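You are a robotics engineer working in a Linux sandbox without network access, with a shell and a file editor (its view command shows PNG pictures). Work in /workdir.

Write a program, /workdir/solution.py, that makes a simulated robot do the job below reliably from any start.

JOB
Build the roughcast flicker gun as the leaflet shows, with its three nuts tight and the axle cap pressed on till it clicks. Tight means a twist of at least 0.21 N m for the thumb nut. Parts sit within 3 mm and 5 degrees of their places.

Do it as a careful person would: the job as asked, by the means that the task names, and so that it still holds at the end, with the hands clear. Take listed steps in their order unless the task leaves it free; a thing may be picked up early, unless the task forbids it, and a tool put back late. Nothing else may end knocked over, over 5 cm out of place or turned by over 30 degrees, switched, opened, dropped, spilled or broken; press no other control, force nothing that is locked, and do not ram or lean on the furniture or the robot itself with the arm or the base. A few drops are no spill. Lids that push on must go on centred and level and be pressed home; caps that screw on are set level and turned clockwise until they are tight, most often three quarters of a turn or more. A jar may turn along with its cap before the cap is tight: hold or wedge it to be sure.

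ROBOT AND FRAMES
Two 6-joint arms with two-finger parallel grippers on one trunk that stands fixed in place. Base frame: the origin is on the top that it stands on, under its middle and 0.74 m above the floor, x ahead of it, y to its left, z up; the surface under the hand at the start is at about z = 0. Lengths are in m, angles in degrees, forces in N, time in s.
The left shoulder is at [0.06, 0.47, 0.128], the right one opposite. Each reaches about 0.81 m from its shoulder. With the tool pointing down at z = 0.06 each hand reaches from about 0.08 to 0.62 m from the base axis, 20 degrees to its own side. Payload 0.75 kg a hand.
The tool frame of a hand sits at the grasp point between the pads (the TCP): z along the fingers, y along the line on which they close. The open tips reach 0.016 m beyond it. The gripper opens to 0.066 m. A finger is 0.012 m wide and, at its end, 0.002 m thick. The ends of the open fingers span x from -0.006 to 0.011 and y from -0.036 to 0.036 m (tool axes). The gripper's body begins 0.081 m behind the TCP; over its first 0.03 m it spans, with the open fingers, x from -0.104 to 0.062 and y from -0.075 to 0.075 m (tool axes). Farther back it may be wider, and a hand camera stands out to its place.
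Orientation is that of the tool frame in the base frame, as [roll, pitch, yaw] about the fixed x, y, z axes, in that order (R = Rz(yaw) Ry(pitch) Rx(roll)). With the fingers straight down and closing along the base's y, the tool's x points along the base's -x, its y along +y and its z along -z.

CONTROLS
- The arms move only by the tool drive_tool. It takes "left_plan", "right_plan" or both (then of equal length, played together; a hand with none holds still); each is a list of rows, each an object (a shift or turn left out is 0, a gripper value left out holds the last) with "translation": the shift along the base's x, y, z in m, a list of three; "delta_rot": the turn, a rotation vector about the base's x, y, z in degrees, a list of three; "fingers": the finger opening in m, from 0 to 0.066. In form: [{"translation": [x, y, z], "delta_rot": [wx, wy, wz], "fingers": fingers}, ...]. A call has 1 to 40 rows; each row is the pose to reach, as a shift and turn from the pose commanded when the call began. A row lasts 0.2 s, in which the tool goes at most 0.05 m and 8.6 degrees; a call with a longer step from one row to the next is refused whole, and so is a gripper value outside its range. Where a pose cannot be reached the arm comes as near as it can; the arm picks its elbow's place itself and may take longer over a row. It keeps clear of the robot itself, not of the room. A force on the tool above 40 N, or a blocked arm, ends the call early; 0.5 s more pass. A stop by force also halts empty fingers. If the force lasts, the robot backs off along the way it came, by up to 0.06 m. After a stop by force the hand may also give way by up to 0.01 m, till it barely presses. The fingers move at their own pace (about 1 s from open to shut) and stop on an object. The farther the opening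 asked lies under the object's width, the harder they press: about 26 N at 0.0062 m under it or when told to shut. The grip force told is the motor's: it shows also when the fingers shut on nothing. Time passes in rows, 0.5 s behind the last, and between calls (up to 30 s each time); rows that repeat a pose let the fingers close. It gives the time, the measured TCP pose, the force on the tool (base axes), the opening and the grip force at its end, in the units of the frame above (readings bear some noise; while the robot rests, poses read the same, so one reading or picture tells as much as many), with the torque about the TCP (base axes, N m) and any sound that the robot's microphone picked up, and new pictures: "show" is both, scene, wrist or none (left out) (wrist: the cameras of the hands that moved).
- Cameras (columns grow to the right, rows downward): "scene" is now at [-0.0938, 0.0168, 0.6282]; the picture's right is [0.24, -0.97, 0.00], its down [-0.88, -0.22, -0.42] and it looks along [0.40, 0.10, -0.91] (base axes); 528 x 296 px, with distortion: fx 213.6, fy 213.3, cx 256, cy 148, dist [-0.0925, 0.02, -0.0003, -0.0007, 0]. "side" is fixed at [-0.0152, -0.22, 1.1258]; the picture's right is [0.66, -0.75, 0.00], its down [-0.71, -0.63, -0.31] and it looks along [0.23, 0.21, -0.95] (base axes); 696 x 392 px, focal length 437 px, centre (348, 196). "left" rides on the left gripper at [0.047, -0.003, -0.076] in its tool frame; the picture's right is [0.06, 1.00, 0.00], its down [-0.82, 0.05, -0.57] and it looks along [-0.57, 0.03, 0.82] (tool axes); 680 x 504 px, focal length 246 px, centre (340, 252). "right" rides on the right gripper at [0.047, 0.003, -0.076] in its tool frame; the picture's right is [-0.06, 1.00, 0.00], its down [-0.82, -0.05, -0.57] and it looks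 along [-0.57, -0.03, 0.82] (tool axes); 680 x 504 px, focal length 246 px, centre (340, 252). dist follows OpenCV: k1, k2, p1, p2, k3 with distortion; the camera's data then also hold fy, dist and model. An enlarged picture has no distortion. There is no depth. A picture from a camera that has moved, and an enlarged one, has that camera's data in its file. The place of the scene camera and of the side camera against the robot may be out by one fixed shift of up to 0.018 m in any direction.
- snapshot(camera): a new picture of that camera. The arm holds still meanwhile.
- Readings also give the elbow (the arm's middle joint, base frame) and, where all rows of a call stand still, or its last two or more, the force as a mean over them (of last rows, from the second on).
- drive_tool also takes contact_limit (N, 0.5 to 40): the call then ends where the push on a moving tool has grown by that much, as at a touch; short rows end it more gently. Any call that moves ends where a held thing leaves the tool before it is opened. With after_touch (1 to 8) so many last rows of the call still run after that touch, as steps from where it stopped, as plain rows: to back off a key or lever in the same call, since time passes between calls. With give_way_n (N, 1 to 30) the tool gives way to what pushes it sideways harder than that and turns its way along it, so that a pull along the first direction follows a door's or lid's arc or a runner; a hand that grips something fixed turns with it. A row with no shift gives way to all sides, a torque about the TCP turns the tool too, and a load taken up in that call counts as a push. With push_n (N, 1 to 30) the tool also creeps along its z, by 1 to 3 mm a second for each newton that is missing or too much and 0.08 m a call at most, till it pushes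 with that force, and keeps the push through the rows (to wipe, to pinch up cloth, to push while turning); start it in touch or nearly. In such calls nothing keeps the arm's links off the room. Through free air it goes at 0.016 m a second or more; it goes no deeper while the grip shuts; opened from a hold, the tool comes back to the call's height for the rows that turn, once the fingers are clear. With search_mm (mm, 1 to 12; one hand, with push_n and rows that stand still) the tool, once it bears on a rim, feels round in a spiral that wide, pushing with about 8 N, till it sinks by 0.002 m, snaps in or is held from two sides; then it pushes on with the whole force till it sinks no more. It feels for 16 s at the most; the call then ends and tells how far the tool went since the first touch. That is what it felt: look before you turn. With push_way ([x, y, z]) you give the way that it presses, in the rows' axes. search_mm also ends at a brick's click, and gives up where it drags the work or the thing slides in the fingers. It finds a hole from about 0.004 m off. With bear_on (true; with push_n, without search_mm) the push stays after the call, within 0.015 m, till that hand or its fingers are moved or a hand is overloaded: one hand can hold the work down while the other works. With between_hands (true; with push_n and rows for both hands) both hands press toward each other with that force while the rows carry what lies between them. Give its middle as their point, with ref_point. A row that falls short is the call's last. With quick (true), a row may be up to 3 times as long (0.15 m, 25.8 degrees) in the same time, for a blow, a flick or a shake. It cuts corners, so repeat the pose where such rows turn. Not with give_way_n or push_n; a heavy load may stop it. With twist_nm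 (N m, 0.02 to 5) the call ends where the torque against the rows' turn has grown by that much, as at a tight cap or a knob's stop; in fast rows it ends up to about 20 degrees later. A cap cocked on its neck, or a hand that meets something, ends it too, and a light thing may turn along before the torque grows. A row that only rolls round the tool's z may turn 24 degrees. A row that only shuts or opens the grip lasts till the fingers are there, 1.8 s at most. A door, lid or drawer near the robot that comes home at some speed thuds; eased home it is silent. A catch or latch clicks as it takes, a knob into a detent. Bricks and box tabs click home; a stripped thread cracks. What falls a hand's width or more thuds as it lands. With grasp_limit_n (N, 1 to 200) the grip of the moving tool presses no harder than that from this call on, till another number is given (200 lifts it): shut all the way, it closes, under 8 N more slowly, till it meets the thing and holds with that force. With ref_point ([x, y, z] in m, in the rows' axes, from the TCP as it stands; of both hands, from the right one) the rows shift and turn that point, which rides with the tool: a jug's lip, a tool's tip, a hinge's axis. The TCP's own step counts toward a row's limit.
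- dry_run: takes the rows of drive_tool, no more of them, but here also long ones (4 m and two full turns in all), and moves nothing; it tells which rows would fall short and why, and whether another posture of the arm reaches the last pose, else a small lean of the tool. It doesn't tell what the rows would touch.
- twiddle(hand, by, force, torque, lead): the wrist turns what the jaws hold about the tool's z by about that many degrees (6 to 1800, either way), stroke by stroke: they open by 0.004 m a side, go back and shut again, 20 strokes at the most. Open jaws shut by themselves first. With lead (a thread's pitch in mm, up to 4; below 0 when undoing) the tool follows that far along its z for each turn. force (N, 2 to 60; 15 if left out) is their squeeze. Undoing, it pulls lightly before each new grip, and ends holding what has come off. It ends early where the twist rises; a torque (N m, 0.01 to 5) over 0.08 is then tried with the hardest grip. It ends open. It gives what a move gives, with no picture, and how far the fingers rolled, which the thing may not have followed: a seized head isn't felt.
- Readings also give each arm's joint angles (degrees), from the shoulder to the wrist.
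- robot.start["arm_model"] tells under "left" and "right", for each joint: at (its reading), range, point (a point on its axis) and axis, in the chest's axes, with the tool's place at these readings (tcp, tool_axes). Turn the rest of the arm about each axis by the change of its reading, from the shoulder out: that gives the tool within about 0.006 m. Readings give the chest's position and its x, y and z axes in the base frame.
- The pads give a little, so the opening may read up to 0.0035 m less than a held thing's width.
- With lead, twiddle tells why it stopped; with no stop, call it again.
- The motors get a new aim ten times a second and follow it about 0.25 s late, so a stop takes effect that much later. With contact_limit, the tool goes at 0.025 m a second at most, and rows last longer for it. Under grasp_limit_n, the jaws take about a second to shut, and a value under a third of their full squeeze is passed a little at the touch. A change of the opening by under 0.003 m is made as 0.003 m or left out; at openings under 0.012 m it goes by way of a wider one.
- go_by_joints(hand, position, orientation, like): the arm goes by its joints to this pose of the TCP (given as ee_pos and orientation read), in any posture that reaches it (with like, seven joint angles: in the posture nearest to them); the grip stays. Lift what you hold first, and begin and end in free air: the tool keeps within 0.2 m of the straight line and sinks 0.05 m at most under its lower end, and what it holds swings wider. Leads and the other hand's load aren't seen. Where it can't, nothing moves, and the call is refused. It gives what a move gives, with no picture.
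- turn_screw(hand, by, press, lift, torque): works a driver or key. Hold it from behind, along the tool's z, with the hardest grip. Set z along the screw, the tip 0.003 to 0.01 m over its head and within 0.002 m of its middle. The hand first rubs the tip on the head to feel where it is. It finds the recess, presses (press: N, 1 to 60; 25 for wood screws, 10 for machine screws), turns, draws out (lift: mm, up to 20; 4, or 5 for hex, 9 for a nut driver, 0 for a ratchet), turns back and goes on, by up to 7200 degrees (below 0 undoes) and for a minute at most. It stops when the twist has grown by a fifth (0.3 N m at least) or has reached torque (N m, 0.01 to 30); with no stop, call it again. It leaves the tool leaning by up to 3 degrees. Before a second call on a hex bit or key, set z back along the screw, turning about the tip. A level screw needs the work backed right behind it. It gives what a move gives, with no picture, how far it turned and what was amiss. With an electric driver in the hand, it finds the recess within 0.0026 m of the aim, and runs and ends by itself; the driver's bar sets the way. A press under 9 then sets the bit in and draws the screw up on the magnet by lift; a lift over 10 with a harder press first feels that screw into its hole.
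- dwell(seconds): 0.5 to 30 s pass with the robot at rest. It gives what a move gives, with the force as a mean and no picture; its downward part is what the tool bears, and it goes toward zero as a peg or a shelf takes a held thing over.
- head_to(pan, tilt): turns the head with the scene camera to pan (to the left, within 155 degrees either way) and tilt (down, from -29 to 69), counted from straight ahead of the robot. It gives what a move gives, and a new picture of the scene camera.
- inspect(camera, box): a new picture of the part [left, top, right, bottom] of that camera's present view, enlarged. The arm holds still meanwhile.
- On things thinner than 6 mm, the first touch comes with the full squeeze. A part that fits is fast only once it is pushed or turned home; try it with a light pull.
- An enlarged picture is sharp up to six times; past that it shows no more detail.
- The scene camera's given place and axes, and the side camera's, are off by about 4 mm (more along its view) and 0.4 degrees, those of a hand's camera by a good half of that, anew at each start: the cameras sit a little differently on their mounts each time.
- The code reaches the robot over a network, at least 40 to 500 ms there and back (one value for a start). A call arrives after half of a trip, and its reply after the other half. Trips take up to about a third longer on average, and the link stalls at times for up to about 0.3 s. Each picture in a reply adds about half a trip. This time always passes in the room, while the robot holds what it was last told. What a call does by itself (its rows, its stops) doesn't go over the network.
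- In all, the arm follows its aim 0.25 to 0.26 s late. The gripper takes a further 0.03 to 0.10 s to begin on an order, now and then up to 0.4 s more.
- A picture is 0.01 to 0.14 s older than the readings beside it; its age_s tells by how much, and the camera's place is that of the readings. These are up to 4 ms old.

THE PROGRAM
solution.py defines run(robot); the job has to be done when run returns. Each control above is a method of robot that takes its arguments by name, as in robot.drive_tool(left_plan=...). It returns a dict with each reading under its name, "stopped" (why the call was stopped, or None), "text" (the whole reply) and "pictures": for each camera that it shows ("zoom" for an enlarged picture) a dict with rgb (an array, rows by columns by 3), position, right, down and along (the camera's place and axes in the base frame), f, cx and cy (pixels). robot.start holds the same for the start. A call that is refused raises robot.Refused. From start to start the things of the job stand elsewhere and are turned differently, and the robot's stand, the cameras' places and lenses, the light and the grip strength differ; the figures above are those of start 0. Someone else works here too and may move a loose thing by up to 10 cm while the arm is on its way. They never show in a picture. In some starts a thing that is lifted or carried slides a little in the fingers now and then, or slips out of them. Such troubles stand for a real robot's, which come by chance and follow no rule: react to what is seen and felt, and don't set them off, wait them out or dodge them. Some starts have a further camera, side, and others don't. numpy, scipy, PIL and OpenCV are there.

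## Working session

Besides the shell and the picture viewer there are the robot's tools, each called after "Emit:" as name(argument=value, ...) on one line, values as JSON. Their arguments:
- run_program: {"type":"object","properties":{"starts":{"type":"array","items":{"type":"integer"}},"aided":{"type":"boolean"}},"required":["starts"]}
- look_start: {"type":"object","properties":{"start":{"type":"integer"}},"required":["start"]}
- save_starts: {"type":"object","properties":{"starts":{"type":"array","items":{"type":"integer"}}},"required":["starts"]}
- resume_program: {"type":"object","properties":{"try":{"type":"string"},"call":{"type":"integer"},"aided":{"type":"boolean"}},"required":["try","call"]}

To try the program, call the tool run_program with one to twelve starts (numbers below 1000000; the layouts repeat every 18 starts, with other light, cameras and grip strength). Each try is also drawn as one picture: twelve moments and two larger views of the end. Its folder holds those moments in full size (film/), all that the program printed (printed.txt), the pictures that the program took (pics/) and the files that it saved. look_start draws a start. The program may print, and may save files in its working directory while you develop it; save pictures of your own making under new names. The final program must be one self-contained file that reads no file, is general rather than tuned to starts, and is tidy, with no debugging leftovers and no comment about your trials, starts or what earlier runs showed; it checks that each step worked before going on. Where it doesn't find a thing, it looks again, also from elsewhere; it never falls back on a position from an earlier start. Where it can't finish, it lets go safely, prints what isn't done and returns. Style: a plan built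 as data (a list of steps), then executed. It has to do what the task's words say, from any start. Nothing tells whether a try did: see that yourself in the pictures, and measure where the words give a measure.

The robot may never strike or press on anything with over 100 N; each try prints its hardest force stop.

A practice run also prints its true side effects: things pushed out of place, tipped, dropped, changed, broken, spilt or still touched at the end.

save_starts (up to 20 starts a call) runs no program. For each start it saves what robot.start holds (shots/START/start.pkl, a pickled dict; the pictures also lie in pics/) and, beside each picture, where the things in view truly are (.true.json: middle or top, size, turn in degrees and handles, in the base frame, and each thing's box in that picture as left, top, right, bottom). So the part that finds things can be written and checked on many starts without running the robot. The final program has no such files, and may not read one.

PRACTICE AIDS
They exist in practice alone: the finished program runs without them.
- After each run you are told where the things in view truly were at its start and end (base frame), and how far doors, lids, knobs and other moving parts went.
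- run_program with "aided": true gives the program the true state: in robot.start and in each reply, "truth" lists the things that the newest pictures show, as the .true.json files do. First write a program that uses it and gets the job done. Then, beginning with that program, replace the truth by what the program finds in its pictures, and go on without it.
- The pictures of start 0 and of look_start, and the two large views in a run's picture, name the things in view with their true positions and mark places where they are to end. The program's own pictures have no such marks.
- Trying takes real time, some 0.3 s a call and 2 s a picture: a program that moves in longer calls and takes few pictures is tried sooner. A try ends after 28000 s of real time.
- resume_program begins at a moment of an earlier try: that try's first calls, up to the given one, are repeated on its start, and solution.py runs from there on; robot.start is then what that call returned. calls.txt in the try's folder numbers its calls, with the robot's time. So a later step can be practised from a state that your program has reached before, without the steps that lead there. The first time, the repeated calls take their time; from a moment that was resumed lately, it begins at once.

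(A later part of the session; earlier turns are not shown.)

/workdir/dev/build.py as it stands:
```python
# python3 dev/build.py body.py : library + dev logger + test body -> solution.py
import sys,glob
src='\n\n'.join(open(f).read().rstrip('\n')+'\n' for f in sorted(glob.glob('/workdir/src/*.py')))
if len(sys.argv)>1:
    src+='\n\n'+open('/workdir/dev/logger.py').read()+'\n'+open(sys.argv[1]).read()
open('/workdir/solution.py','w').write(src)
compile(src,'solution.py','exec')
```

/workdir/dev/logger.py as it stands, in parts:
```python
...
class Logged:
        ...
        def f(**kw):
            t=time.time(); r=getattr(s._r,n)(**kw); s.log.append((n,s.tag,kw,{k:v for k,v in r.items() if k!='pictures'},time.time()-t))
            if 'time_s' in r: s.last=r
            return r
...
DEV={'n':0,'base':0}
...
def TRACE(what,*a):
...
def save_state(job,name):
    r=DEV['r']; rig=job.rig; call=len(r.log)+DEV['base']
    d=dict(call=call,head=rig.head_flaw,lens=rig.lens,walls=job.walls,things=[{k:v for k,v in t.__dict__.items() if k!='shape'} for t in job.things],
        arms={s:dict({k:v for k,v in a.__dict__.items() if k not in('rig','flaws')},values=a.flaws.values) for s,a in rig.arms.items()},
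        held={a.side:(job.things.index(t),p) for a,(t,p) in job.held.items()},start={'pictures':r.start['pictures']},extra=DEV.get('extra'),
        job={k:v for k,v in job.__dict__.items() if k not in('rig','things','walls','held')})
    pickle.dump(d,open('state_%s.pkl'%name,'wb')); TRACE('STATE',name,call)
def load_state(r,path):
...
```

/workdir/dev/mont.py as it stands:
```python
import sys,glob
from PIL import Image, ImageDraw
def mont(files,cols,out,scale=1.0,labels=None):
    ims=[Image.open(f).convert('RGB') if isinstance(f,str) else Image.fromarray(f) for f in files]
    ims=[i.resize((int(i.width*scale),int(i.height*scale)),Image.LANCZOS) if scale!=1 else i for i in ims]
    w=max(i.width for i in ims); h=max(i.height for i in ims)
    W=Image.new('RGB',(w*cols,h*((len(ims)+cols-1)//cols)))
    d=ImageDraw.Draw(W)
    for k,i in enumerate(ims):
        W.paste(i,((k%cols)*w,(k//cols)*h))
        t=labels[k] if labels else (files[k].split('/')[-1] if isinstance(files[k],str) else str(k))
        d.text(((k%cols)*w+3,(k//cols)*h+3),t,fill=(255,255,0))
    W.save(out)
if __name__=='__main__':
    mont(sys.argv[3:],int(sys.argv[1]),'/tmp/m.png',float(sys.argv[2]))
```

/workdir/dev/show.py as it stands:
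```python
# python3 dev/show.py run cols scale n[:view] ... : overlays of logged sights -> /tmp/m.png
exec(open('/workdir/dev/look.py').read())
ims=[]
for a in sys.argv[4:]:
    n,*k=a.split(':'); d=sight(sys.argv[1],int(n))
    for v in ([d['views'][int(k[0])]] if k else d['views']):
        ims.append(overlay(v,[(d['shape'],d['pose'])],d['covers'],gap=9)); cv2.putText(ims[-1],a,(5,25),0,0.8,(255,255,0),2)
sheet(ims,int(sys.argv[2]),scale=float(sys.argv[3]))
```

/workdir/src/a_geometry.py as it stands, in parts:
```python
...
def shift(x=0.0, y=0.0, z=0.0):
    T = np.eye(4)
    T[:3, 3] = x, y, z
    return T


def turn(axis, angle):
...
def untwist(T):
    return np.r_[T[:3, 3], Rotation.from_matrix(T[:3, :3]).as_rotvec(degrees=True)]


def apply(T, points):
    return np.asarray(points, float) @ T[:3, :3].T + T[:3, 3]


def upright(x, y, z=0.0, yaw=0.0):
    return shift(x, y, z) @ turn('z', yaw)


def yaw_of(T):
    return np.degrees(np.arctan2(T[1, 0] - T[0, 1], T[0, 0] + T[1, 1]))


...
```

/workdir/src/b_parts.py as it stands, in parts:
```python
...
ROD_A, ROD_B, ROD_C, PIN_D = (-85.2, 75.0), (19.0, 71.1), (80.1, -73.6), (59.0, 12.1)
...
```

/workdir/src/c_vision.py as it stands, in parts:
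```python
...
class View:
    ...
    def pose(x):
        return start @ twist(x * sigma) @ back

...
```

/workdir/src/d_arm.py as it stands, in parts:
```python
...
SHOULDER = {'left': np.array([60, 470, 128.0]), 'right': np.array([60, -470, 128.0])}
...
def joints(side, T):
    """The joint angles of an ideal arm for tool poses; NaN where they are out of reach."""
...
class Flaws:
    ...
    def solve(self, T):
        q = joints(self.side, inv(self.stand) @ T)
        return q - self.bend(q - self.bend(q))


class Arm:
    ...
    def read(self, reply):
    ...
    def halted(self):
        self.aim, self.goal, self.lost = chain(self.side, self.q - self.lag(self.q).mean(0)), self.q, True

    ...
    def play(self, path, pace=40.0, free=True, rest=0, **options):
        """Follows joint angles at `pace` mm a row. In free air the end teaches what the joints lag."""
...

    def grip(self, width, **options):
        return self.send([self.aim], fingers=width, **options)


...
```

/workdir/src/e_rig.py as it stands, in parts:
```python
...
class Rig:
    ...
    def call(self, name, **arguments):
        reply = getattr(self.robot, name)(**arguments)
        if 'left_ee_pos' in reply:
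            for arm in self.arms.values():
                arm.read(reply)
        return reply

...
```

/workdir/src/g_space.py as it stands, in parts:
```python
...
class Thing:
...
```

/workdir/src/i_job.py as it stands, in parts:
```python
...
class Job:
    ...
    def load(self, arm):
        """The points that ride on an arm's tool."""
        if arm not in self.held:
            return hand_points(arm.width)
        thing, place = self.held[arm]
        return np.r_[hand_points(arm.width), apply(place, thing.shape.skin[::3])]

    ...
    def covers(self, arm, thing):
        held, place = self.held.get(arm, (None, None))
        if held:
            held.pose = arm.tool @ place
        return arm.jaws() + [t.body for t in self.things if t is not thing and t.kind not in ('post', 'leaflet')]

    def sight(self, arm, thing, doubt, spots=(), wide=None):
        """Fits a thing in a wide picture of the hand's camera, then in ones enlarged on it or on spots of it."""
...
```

```bash
cd /workdir; python3 - <<'E'
s=open('src/d_arm.py').read()
s=s.replace('''    def grip(self, width, **options):''','''    def roll(self, angle, pace=23.5, **options):
        """Turns the wrist alone; above 0 is clockwise for a tool that points down."""
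        count = int(np.ceil(abs(angle) / pace))
        rows = [{'delta_rot': (self.aim[:3, 2] * angle * (k + 1) / count).tolist()} for k in range(count)]
        reply = self.rig.call('drive_tool', **{self.side + '_plan': rows}, **options)
        self.aim, self.goal = self.aim @ turn('z', angle), self.goal + (0, 0, 0, 0, 0, angle)
        if reply['stopped']:
            self.halted()
        return reply

    def grip(self, width, **options):''')
open('src/d_arm.py','w').write(s)
E
cat > /tmp/body.py <<'E'
def go(r):
    job=load_state(r,'/workdir/runs/021_start5/state_nut_on.pkl'); arm=job.rig.arms['left']; mouth=DEV['extra']; nut,place=job.held[arm]
    def rep(w,rp): 
        t=[x for x in rp['truth'] if x['name']=='flicker gun frame']
        TRACE(w,'q6 %.2f lag %.2f'%(arm.q[5],arm.q[5]-joints('left',arm.aim)[5]),'tool',arm.tool,arm.force,'w %.1f'%arm.width,np.array(rp['left_ft_torque']),rp['stopped'],rp.get('heard'))
    def look():
        job.covers(arm,nut); nut.pose=upright(*nut.pose[:3,3],yaw_of(nut.pose)); f=job.sight(arm,nut,(1,1,1.5,0.3,0.3,6)); nut.pose=f.pose; return f.pose[2,3]
    job.held[arm]=nut,place
    for k in range(9):
        z=look()
        if z<122.3: break
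        rp=arm.roll(165-arm.q[5]); rep('fwd',rp); job.covers(arm,nut)
        del job.held[arm]; rp=arm.grip(38); 
        rp=arm.roll(-330); rep('back',rp)
        z=look()
        tool=arm.tool; want=upright(*nut.pose[:3,3],yaw_of(tool@place))@inv(place); want[:2,3]=nut.pose[:2,3]
        TRACE('off',untwist(inv(want)@arm.tool))
        arm.play([arm.goal+(arm.flaws.solve(want)-arm.q)*(1,1,1,1,1,0)],free=False)
        rp=arm.grip(0); rep('shut',rp); job.held[arm]=nut,inv(arm.tool)@nut.pose
    save_state(job,'near')
    for k in range(21):
        rp=arm.roll(15,7.5); rep('step',rp)
        if abs(arm.q[5]-joints('left',arm.aim)[5])>1.5: break
    look(); save_state(job,'end')
E
python3 dev/build.py /tmp/body.py
```

```text
(no output)
```

Emit:
resume_program(try="021_start5", call=407, aided=true)

```text
start 5: the program ran to its end; ended at 789 s after 88 calls; force stops 0; side effects: none; picture: runs/023_start5/film.png
truly, at the start (base frame, m): flicker gun frame middle [0.357, 0.043, 0.085], turned -85.0 degrees; square shaft middle [0.315, 0.46, 0.092], turned -90.0 degrees; spring comb wheel middle [0.226, 0.229, 0.009], turned -88.0 degrees; nylon spacer middle [0.342, -0.471, 0.006], turned -41.0 degrees; spring comb wheel middle [0.097, 0.266, 0.009], turned -1.0 degrees; nylon spacer middle [0.08, -0.261, 0.006], turned -97.0 degrees; spring comb wheel middle [0.238, -0.145, 0.009], turned -99.0 degrees; nylon spacer middle [0.424, -0.358, 0.006], turned 70.0 degrees; spring comb wheel middle [0.264, -0.286, 0.009], turned -91.0 degrees; flicker bar middle [0.38, 0.46, 0.07], turned -90.0 degrees; wooden carrying handle middle [0.301, 0.353, 0.056], turned -158.0 degrees; curved hood middle [0.412, -0.161, 0.056], turned -89.0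 degrees; upper side plate middle [0.428, 0.277, 0.013], turned -90.0 degrees; crank middle [0.498, 0.023, 0.025], turned -88.0 degrees; thumb nut middle [0.137, 0.169, 0.007], turned -35.0 degrees; thumb nut middle [0.194, 0.05, 0.007], turned -61.0 degrees
truly, at the end (base frame, m): flicker gun frame middle [0.363, 0.045, 0.085], turned -88.0 degrees; square shaft middle [0.359, 0.04, 0.082], turned 174.0 degrees; spring comb wheel middle [0.359, 0.04, 0.016], turned -96.0 degrees; spring comb wheel middle [0.359, 0.041, 0.046], turned -96.0 degrees; wooden carrying handle middle [0.432, 0.127, 0.06], turned -177.0 degrees; curved hood middle [0.358, 0.03, 0.06], turned -88.0 degrees; upper side plate middle [0.364, 0.045, 0.13], turned -88.0 degrees; crank middle [0.498, 0.023, 0.025], turned -88.0 degrees; thumb nut middle [0.432, 0.127, 0.128], turned -89.0 degrees; thumb nut middle [0.194, 0.05, 0.007], turned -61.0 degrees; thumb nut middle [0.096, -0.002, 0.007], turned -148.0 degrees; axle cap middle [0.103, -0.154, 0.008], turned 118.0 degrees; flicker gun leaflet middle [0.626, -0.005, 0.133], turned -90.0 degrees; long plaster leaf middle [0.305, -0.56, 0.01], turned 0.0 degrees; long plaster leaf middle [0.305, -0.63, 0.01], turned 0.0 degrees; long plaster leaf middle [0.445, -0.56, 0.01], turned 0.0 degrees
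wall 95 cpu 5 calls 88
```

```bash
cd /workdir; cat runs/023_start5/trace.txt | cut -c1-150
```

```text
409 679s sight#1 nut <423.0 130.0 129.2 y5.3 t0.3> d [-0.  0.  0.  0.  0. -0.] sc 0.78 seen 0.96 sp [0.04 0.03 0.08]
410 682s fwd q6 164.74 lag -0.81 tool <423.6 129.7 149.2 y82.1 t179.5> [-3.3  0.7 -1.3] w 27.0 [0.04 0.06 0.01] None None
412 687s back q6 -163.72 lag 0.73 tool <424.7 129.4 149.5 y131.2 t179.2> [ 2.9 -1.8  0.6] w 38.0 [ 0.02  0.08 -0.06] None None
414 687s sight#2 nut <423.5 129.1 128.4 y-158.9 t0.3> d [ 0.3  0.4 -0.5  0.2  0.1 -0.4] sc 0.81 seen 0.96 sp [0.02 0.04 0.08]
414 687s off [ 1.05 -1.33 -0.46 -0.5   1.34 -0.01]
416 690s shut q6 -164.24 lag 0.21 tool <422.4 130.6 151.2 y30.6 t179.1> [-2.5  4.3  0.4] w 26.1 [-0.06 -0.05 -0.06] None None
418 690s sight#3 nut <423.1 129.4 128.5 y-158.8 t0.3> d [-0.2 -0.2  0.2  0.  -0.   0.1] sc 0.80 seen 0.91 sp [0.02 0.04 0.08]
419 694s fwd q6 164.08 lag -0.73 tool <422.7 129.6 150.3 y-23.1 t179.2> [-0.5  2.1  1.4] w 24.9 [-0.17 -0.04  0.07] None None
421 699s back q6 -164.39 lag 0.80 tool <422.0 128.5 151.2 y19.9 t179.3> [ 2.1 -1.2  0.3] w 38.0 [-0.02  0.07 -0.07] None None
423 699s sight#4 nut <423.2 129.5 127.2 y-135.5 t0.2> d [ 0.4 -1.6 -0.4  0.2  0.  -8.3] sc 0.80 seen 0.96 sp [0.02 0.04 0.08]
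423 699s off [ 0.45  1.48 -2.99 -0.02  0.22 -0.  ]
425 702s shut q6 -164.99 lag 0.19 tool <421.7 131.5 145.4 y76.8 t178.9> [ 3.2 -3.8  5.4] w 26.4 [ 0.12  0.08 -0.02] None None
427 702s sight#5 nut <423.3 129.4 127.3 y-135.5 t0.3> d [-0.1  0.1  0.3 -0.  -0.   0. ] sc 0.78 seen 0.94 sp [0.02 0.04 0.07]
428 706s fwd q6 163.79 lag -0.99 tool <420.1 133.5 144.5 y69.1 t178.0> [-3.4  2.5  3.4] w 24.9 [ 0.02 -0.12  0.05] None None
430 711s back q6 -164.34 lag 0.88 tool <422.5 131.5 145.1 y78.8 t178.8> [-0.9  1.   0. ] w 38.0 [-0.04 -0.04 -0.02] None None
432 711s sight#6 nut <424.1 131.9 126.2 y-121.6 t0.2> d [  0.5   1.9  -0.    0.2  -0.1 -17.2] sc 0.79 seen 0.97 sp [0.03 0.04 0.07]
432 711s off [-0.5   1.56  1.66 -0.12 -0.6   0.01]
434 714s shut q6 -165.02 lag 0.20 tool <424.2 130.9 149.1 y-73.1 t179.4> [ 6.9 -6.2  0.8] w 26.1 [ 0.06  0.01 -0.09] None None
436 714s sight#7 nut <423.7 132.1 126.3 y-118.7 t0.3> d [-0.1 -0.3 -0.   0.1  0.   2.8] sc 0.73 seen 0.92 sp [0.03 0.05 0.09]
437 719s fwd q6 164.00 lag -0.83 tool <424.2 132.2 148.7 y-61.9 t179.5> [ 2.7 -4.9  0.1] w 24.9 [-0.05  0.01  0.08] None None
439 724s back q6 -164.29 lag 0.88 tool <423.9 133.6 150.2 y-25.3 t179.3> [ 2.8 -1.7 -0.1] w 38.0 [ 0.02  0.08 -0.04] None None
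441 724s sight#8 nut <423.0 132.8 125.0 y-77.9 t0.2> d [ 0.2 -0.7 -0.8  0.2 -0.1 12.6] sc 0.78 seen 0.97 sp [0.04 0.03 0.08]
441 724s off [ 0.23 -1.02 -4.54  0.02  0.33 -0.  ]
443 726s shut q6 -165.00 lag 0.17 tool <423.4 131.5 146.3 y-55.0 t179.3> [ 1.6 -0.7  4. ] w 26.1 [-0.11  0.15 -0.09] None None
445 726s sight#9 nut <422.6 133.1 125.2 y-74.7 t0.2> d [-0.6 -0.1  0.2  0.1 -0.   3.2] sc 0.73 seen 0.95 sp [0.05 0.03 0.08]
446 731s fwd q6 164.45 lag -0.40 tool <426.5 131.7 144.7 y-116.4 t179.0> [ 3.1 -0.9  1.2] w 24.9 [-0.19 -0.04  0.09] None None
448 736s back q6 -164.44 lag 0.70 tool <422.1 131.7 142.1 y52.4 t178.9> [-0.5  0.9  0.7] w 38.0 [-0.03  0.04 -0.03] None None
450 736s sight#10 nut <423.6 132.9 123.9 y-63.1 t0.2> d [ -1.9  -1.2   0.5  -0.   -0.2 -16. ] sc 0.78 seen 0.98 sp [0.05 0.02 0.08]
450 736s off [ 0.27  2.08  2.32 -0.01 -0.39  0.  ]
452 739s shut q6 -164.81 lag 0.33 tool <423.6 132.9 146.2 y17.2 t179.6> [ 5.6 -6.2 -0.3] w 26.7 [ 0.02  0.05 -0.11] None None
454 739s sight#11 nut <423.4 132.9 123.9 y-63.0 t0.3> d [-0.   0.1  0.3  0.  -0.   0.1] sc 0.76 seen 0.96 sp [0.05 0.02 0.08]
455 743s fwd q6 163.99 lag -0.66 tool <423.3 133.4 145.3 y44.5 t179.7> [-0.4  0.3 -2.4] w 26.7 [-0.16 -0.11  0.08] None None
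457 748s back q6 -164.60 lag 0.76 tool <423.3 134.1 147.2 y58.7 t179.6> [ 1.7 -1.  -2. ] w 37.7 [-0.03 -0.04 -0.03] None None
459 748s sight#12 nut <423.0 133.1 122.6 y-31.0 t0.2> d [-0.1 -0.5 -0.4 -0.  -0.2  0.8] sc 0.79 seen 0.91 sp [0.04 0.02 0.08]
459 748s off [-0.48 -0.59 -4.05 -0.35  0.19  0.  ]
461 751s shut q6 -165.26 lag 0.10 tool <424.3 132.0 143.1 y-23.4 t179.0> [-1.6  2.4  2.3] w 26.1 [-0.15  0.11 -0.04] None None
463 751s sight#13 nut <423.1 133.1 122.7 y-33.9 t0.3> d [-0.   0.6  0.4  0.1 -0.  -2.9] sc 0.74 seen 0.90 sp [0.05 0.03 0.08]
464 756s fwd q6 164.29 lag -0.68 tool <424.7 132.9 141.7 y-46.4 t178.9> [-0.1  1.8  0.1] w 25.2 [-0.07  0.03  0.07] None None
466 760s back q6 -164.44 lag 0.60 tool <423.1 132.4 140.9 y23.3 t178.8> [-3.4  3.3  0.6] w 38.3 [-0.11 -0.07 -0.03] None None
468 760s sight#14 nut <423.6 132.9 121.7 y17.9 t0.2> d [ 0.3 -0.1  0.5 -0.1 -0.1 18.4] sc 0.74 seen 0.91 sp [0.02 0.04 0.08]
468 760s off [ 0.05  0.95  1.21  0.36 -0.33  0.  ]
470 764s shut q6 -164.91 lag 0.12 tool <424.4 131.6 144.1 y-97.7 t179.5> [ 5.8 -7.6 -0.5] w 25.5 [ 0.18 -0.05 -0.01] None None
472 764s sight#15 nut <423.4 133.1 121.7 y19.3 t0.2> d [ 0.2  0.3  0.3  0.  -0.1  1.4] sc 0.71 seen 0.82 sp [0.03 0.05 0.09]
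472 764s STATE near 472
473 765s step q6 -150.50 lag -0.47 tool <423.9 131.1 144.1 y-134.5 t179.5> [ 0.1 -1.9  0.6] w 25.2 [-0.15 -0.19  0.08] None None
474 766s step q6 -135.52 lag -0.49 tool <422.9 131.3 143.8 y-117.4 t179.7> [ 1.2 -3.6  0.1] w 25.2 [-0.04 -0.11  0.12] None None
475 768s step q6 -120.75 lag -0.72 tool <422.4 131.2 144.0 y-67.2 t179.9> [-1.1  0.4 -1.2] w 25.2 [-0.13 -0.09  0.09] None None
476 769s step q6 -105.46 lag -0.43 tool <421.8 131.6 144.0 y110.9 t179.9> [ 0.1 -1.7 -0.7] w 25.2 [-0.01 -0.03  0.09] None None
477 770s step q6 -90.58 lag -0.55 tool <421.4 131.9 143.9 y145.1 t179.8> [ 1.8 -4.1  0.2] w 25.2 [-0.1  -0.05  0.12] None None
478 771s step q6 -75.67 lag -0.64 tool <421.1 132.5 143.6 y171.0 t179.7> [ 1.8 -3.5 -0.1] w 25.2 [-0.16 -0.08  0.13] None None
479 772s step q6 -60.88 lag -0.85 tool <421.2 133.0 143.6 y164.9 t179.6> [-0.5 -1.   0.3] w 24.9 [-0.08  0.01  0.14] None None
480 773s step q6 -46.14 lag -1.11 tool <421.8 133.3 143.9 y166.3 t179.6> [-4.7  3.1 -3.4] w 24.9 [-0.06 -0.14  0.3 ] None None
481 774s step q6 -31.34 lag -1.31 tool <422.2 133.6 144.0 y-173.8 t179.6> [-2.4  0.   0.3] w 25.2 [0.01 0.04 0.52] None None
482 775s step q6 -15.86 lag -0.82 tool <420.9 134.4 143.8 y-66.0 t179.3> [-1.  -1.5  0.3] w 25.5 [0.24 0.07 0.49] None None
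483 776s step q6 -0.70 lag -0.67 tool <422.2 136.6 144.1 y-61.9 t179.1> [-2.4  1.   1.2] w 23.2 [0.02 0.11 0.18] None None
484 778s step q6 13.81 lag -1.16 tool <423.6 138.2 144.4 y-57.8 t179.1> [-2.6  1.4  1.3] w 22.0 [0.14 0.1  0.65] None None
485 779s step q6 29.36 lag -0.61 tool <427.6 142.9 145.2 y-106.4 t178.9> [-2.1  4.5 -0.1] w 9.0 [0.06 0.1  0.25] None None
486 780s step q6 42.92 lag 0.07 tool <432.1 145.6 145.4 y-147.6 t178.9> [0.2 0.  1. ] w 0.0 [-0.01 -0.02 -0.07] stopped in row 2 (left hand): the held
487 781s step q6 57.29 lag -0.56 tool <432.7 145.6 145.2 y-142.4 t178.8> [ 1.7 -0.9  2.1] w 0.0 [0.07 0.12 0.03] None None
488 782s step q6 72.21 lag -0.64 tool <433.9 145.9 145.0 y-153.1 t178.6> [ 3.  -3.2  1.3] w 0.0 [0.07 0.02 0.06] None None
489 784s step q6 87.42 lag -0.43 tool <433.7 146.5 145.0 y-127.1 t178.6> [ 3.1 -1.7  0.8] w 0.0 [0.   0.05 0.11] None None
490 785s step q6 102.25 lag -0.60 tool <434.4 146.8 144.4 y-129.1 t178.3> [ 6.  -3.   3.2] w 0.0 [0.   0.09 0.06] None None
491 786s step q6 117.39 lag -0.46 tool <434.2 146.8 144.0 y-109.4 t178.5> [ 4.3 -3.1  0.2] w 0.0 [0.02 0.03 0.09] None None
492 787s step q6 132.04 lag -0.81 tool <434.2 146.7 143.2 y-96.3 t178.4> [ 3.3 -1.7  0.8] w 0.0 [ 0.   -0.01  0.07] None None
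493 788s step q6 147.15 lag -0.70 tool <433.8 146.9 143.2 y-74.6 t178.4> [ 1.8 -1.2  0.3] w 0.0 [-0.02 -0.07  0.02] None None
495 788s sight#16 nut <430.2 147.1 122.5 y67.6 t1.2> d [-0.9  1.9  2.  -0.   0.   0.3] sc 0.09 seen 0.21 sp [0.23 0.46 1.09]
495 788s STATE end 495
```

```bash
cd /workdir; cat > dev/truth.py <<'E'
import json,glob
def truth(st):
    out=[]
    for f in sorted(glob.glob('/workdir/shots/%d/pics/*.true.json'%st)):
        d=json.load(open(f))
        for t in (d if isinstance(d,list) else d.get('things',d)):
            if not any(o['name']==t['name'] and np.allclose(o['centre'],t['centre'],atol=0.002) for o in out): out.append(t)
    return out
KINDS={'flicker gun frame':('frame',(5.5,-4)),'square shaft':('shaft',(0,0)),'spring comb wheel':('wheel',(0,0)),'nylon spacer':('spacer',(0,0)),'flicker bar':('bar',(0,0)),'wooden carrying handle':('handle',(0,0)),'curved hood':('hood',(-10.3,1.2)),'upper side plate':('plate',(5.5,-4)),'crank':('crank',(-30.8,0)),'thumb nut':('nut',(0,0)),'axle cap':('cap',(0,0))}
def seeded(ts):
    return [Thing(KINDS[t['name']][0],upright(t['centre'][0]*1000,t['centre'][1]*1000,t['foot_top_z'][0]*1000,t['yaw'])@shift(*KINDS[t['name']][1])) for t in ts if t['name'] in KINDS]
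E
cat > /tmp/t.py <<'E'
exec(open('/workdir/dev/look.py').read()); exec(open('/workdir/dev/truth.py').read())
for st in range(18):
    th=seeded(truth(st)); F=[t for t in th if t.kind=='frame'][0].pose; cr=[t for t in th if t.kind=='crank']; ho=[t for t in th if t.kind=='hood'][0].pose
    lf=[t['centre'] for t in truth(st) if 'gun leaflet' in t['name']]
    d=lambda p:'%3.0f/%3.0f'%tuple(norm(p[:2]-SHOULDER[s][:2]) for s in SHOULDER)
    print(st,F[:2,3].round(),round(yaw_of(F)),*[n+' '+d(apply(F,(*a,0))) for n,a in zip('0ABC',((0,0),ROD_A,ROD_B,ROD_C))],'crank',cr and (cr[0].pose[:2,3].round(),d(cr[0].pose[:3,3])),'hood',ho[:2,3].round(),round(yaw_of(ho)),lf)
E
python3 /tmp/t.py
```

```text
0 [297.  49.] -80 0 483/570 A 439/683 B 528/599 C 543/463 crank (array([437.,  39.]), '573/633') hood [ 380. -220.] -90 []
1 [359.  34.] -88 0 528/586 A 509/699 B 585/613 C 566/480 crank (array([491., 109.]), '562/721') hood [ 546. -365.] -94 []
2 [338.  29.] -88 0 521/572 A 497/684 B 576/596 C 563/466 crank (array([477., 103.]), '556/708') hood [ 423. -271.] -84 []
3 [338.  19.] -85 0 530/563 A 499/676 B 581/592 C 577/455 crank (array([496.,  57.]), '601/684') hood [ 394. -278.] 76 []
4 [339.  36.] -93 0 516/577 A 503/687 B 575/596 C 549/474 crank (array([488., -24.]), '654/618') hood [ 425. -227.] -86 []
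5 [353.  37.] -85 0 523/586 A 497/699 B 577/615 C 567/478 crank (array([497.,  54.]), '603/682') hood [ 413. -151.] -89 []
6 [332.  38.] -82 0 510/576 A 475/689 B 560/607 C 562/468 crank (array([493.,  31.]), '617/662') hood [ 367. -212.] 179 []
7 [273.  37.] -93 0 483/550 A 457/656 B 537/561 C 527/451 crank (array([440.,  41.]), '573/636') hood [ 366. -212.] -91 []
8 [356.  28.] -93 0 532/579 A 521/690 B 592/600 C 562/475 crank (array([499.,  91.]), '580/712') hood [ 433. -194.] -88 []
9 [341. 138.] -85 0 435/670 A 424/782 B 494/693 C 470/565 crank (array([485.,  76.]), '580/692') hood [ 430. -120.] -90 []
10 [307.  27.] -86 0 507/555 A 474/667 B 557/579 C 558/450 crank (array([428., 207.]), '452/771') hood [ 432. -200.] -88 []
11 [313. 132.] -86 0 422/653 A 406/764 B 479/672 C 462/549 crank (array([492., 181.]), '520/781') hood [ 481. -280.] -33 []
12 [314. 139.] -97 0 417/660 A 425/764 B 482/665 C 437/565 crank (array([468., 122.]), '536/719') hood [420. -95.] -84 []
13 [369.  33.] -83 0 535/590 A 507/704 B 588/623 C 580/482 crank (array([608., 258.]), '588/911') hood [ 430. -196.] -87 []
14 [350.  29.] -92 0 528/577 A 514/688 B 586/598 C 561/472 crank (array([490.,  80.]), '581/698') hood [ 424. -185.] -87 []
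15 [338.  37.] -84 0 514/578 A 483/691 B 566/607 C 562/471 crank (array([485.,  24.]), '616/652') hood [ 428. -249.] -97 []
16 [333.  26.] -91 0 522/566 A 502/677 B 578/587 C 559/461 crank (array([474., -27.]), '647/606') hood [ 561. -369.] 87 []
17 [336.  34.] -93 0 516/574 A 502/684 B 575/592 C 549/471 crank (array([482., 107.]), '557/715') hood [ 542. -409.] -106 []
```

```bash
cd /workdir; python3 dev/show.py 016 3 0.7 45:0 46:0 47:0 49:0 52:0 53:0 29:1 33:1 19:1
```

```text
(no output)
```

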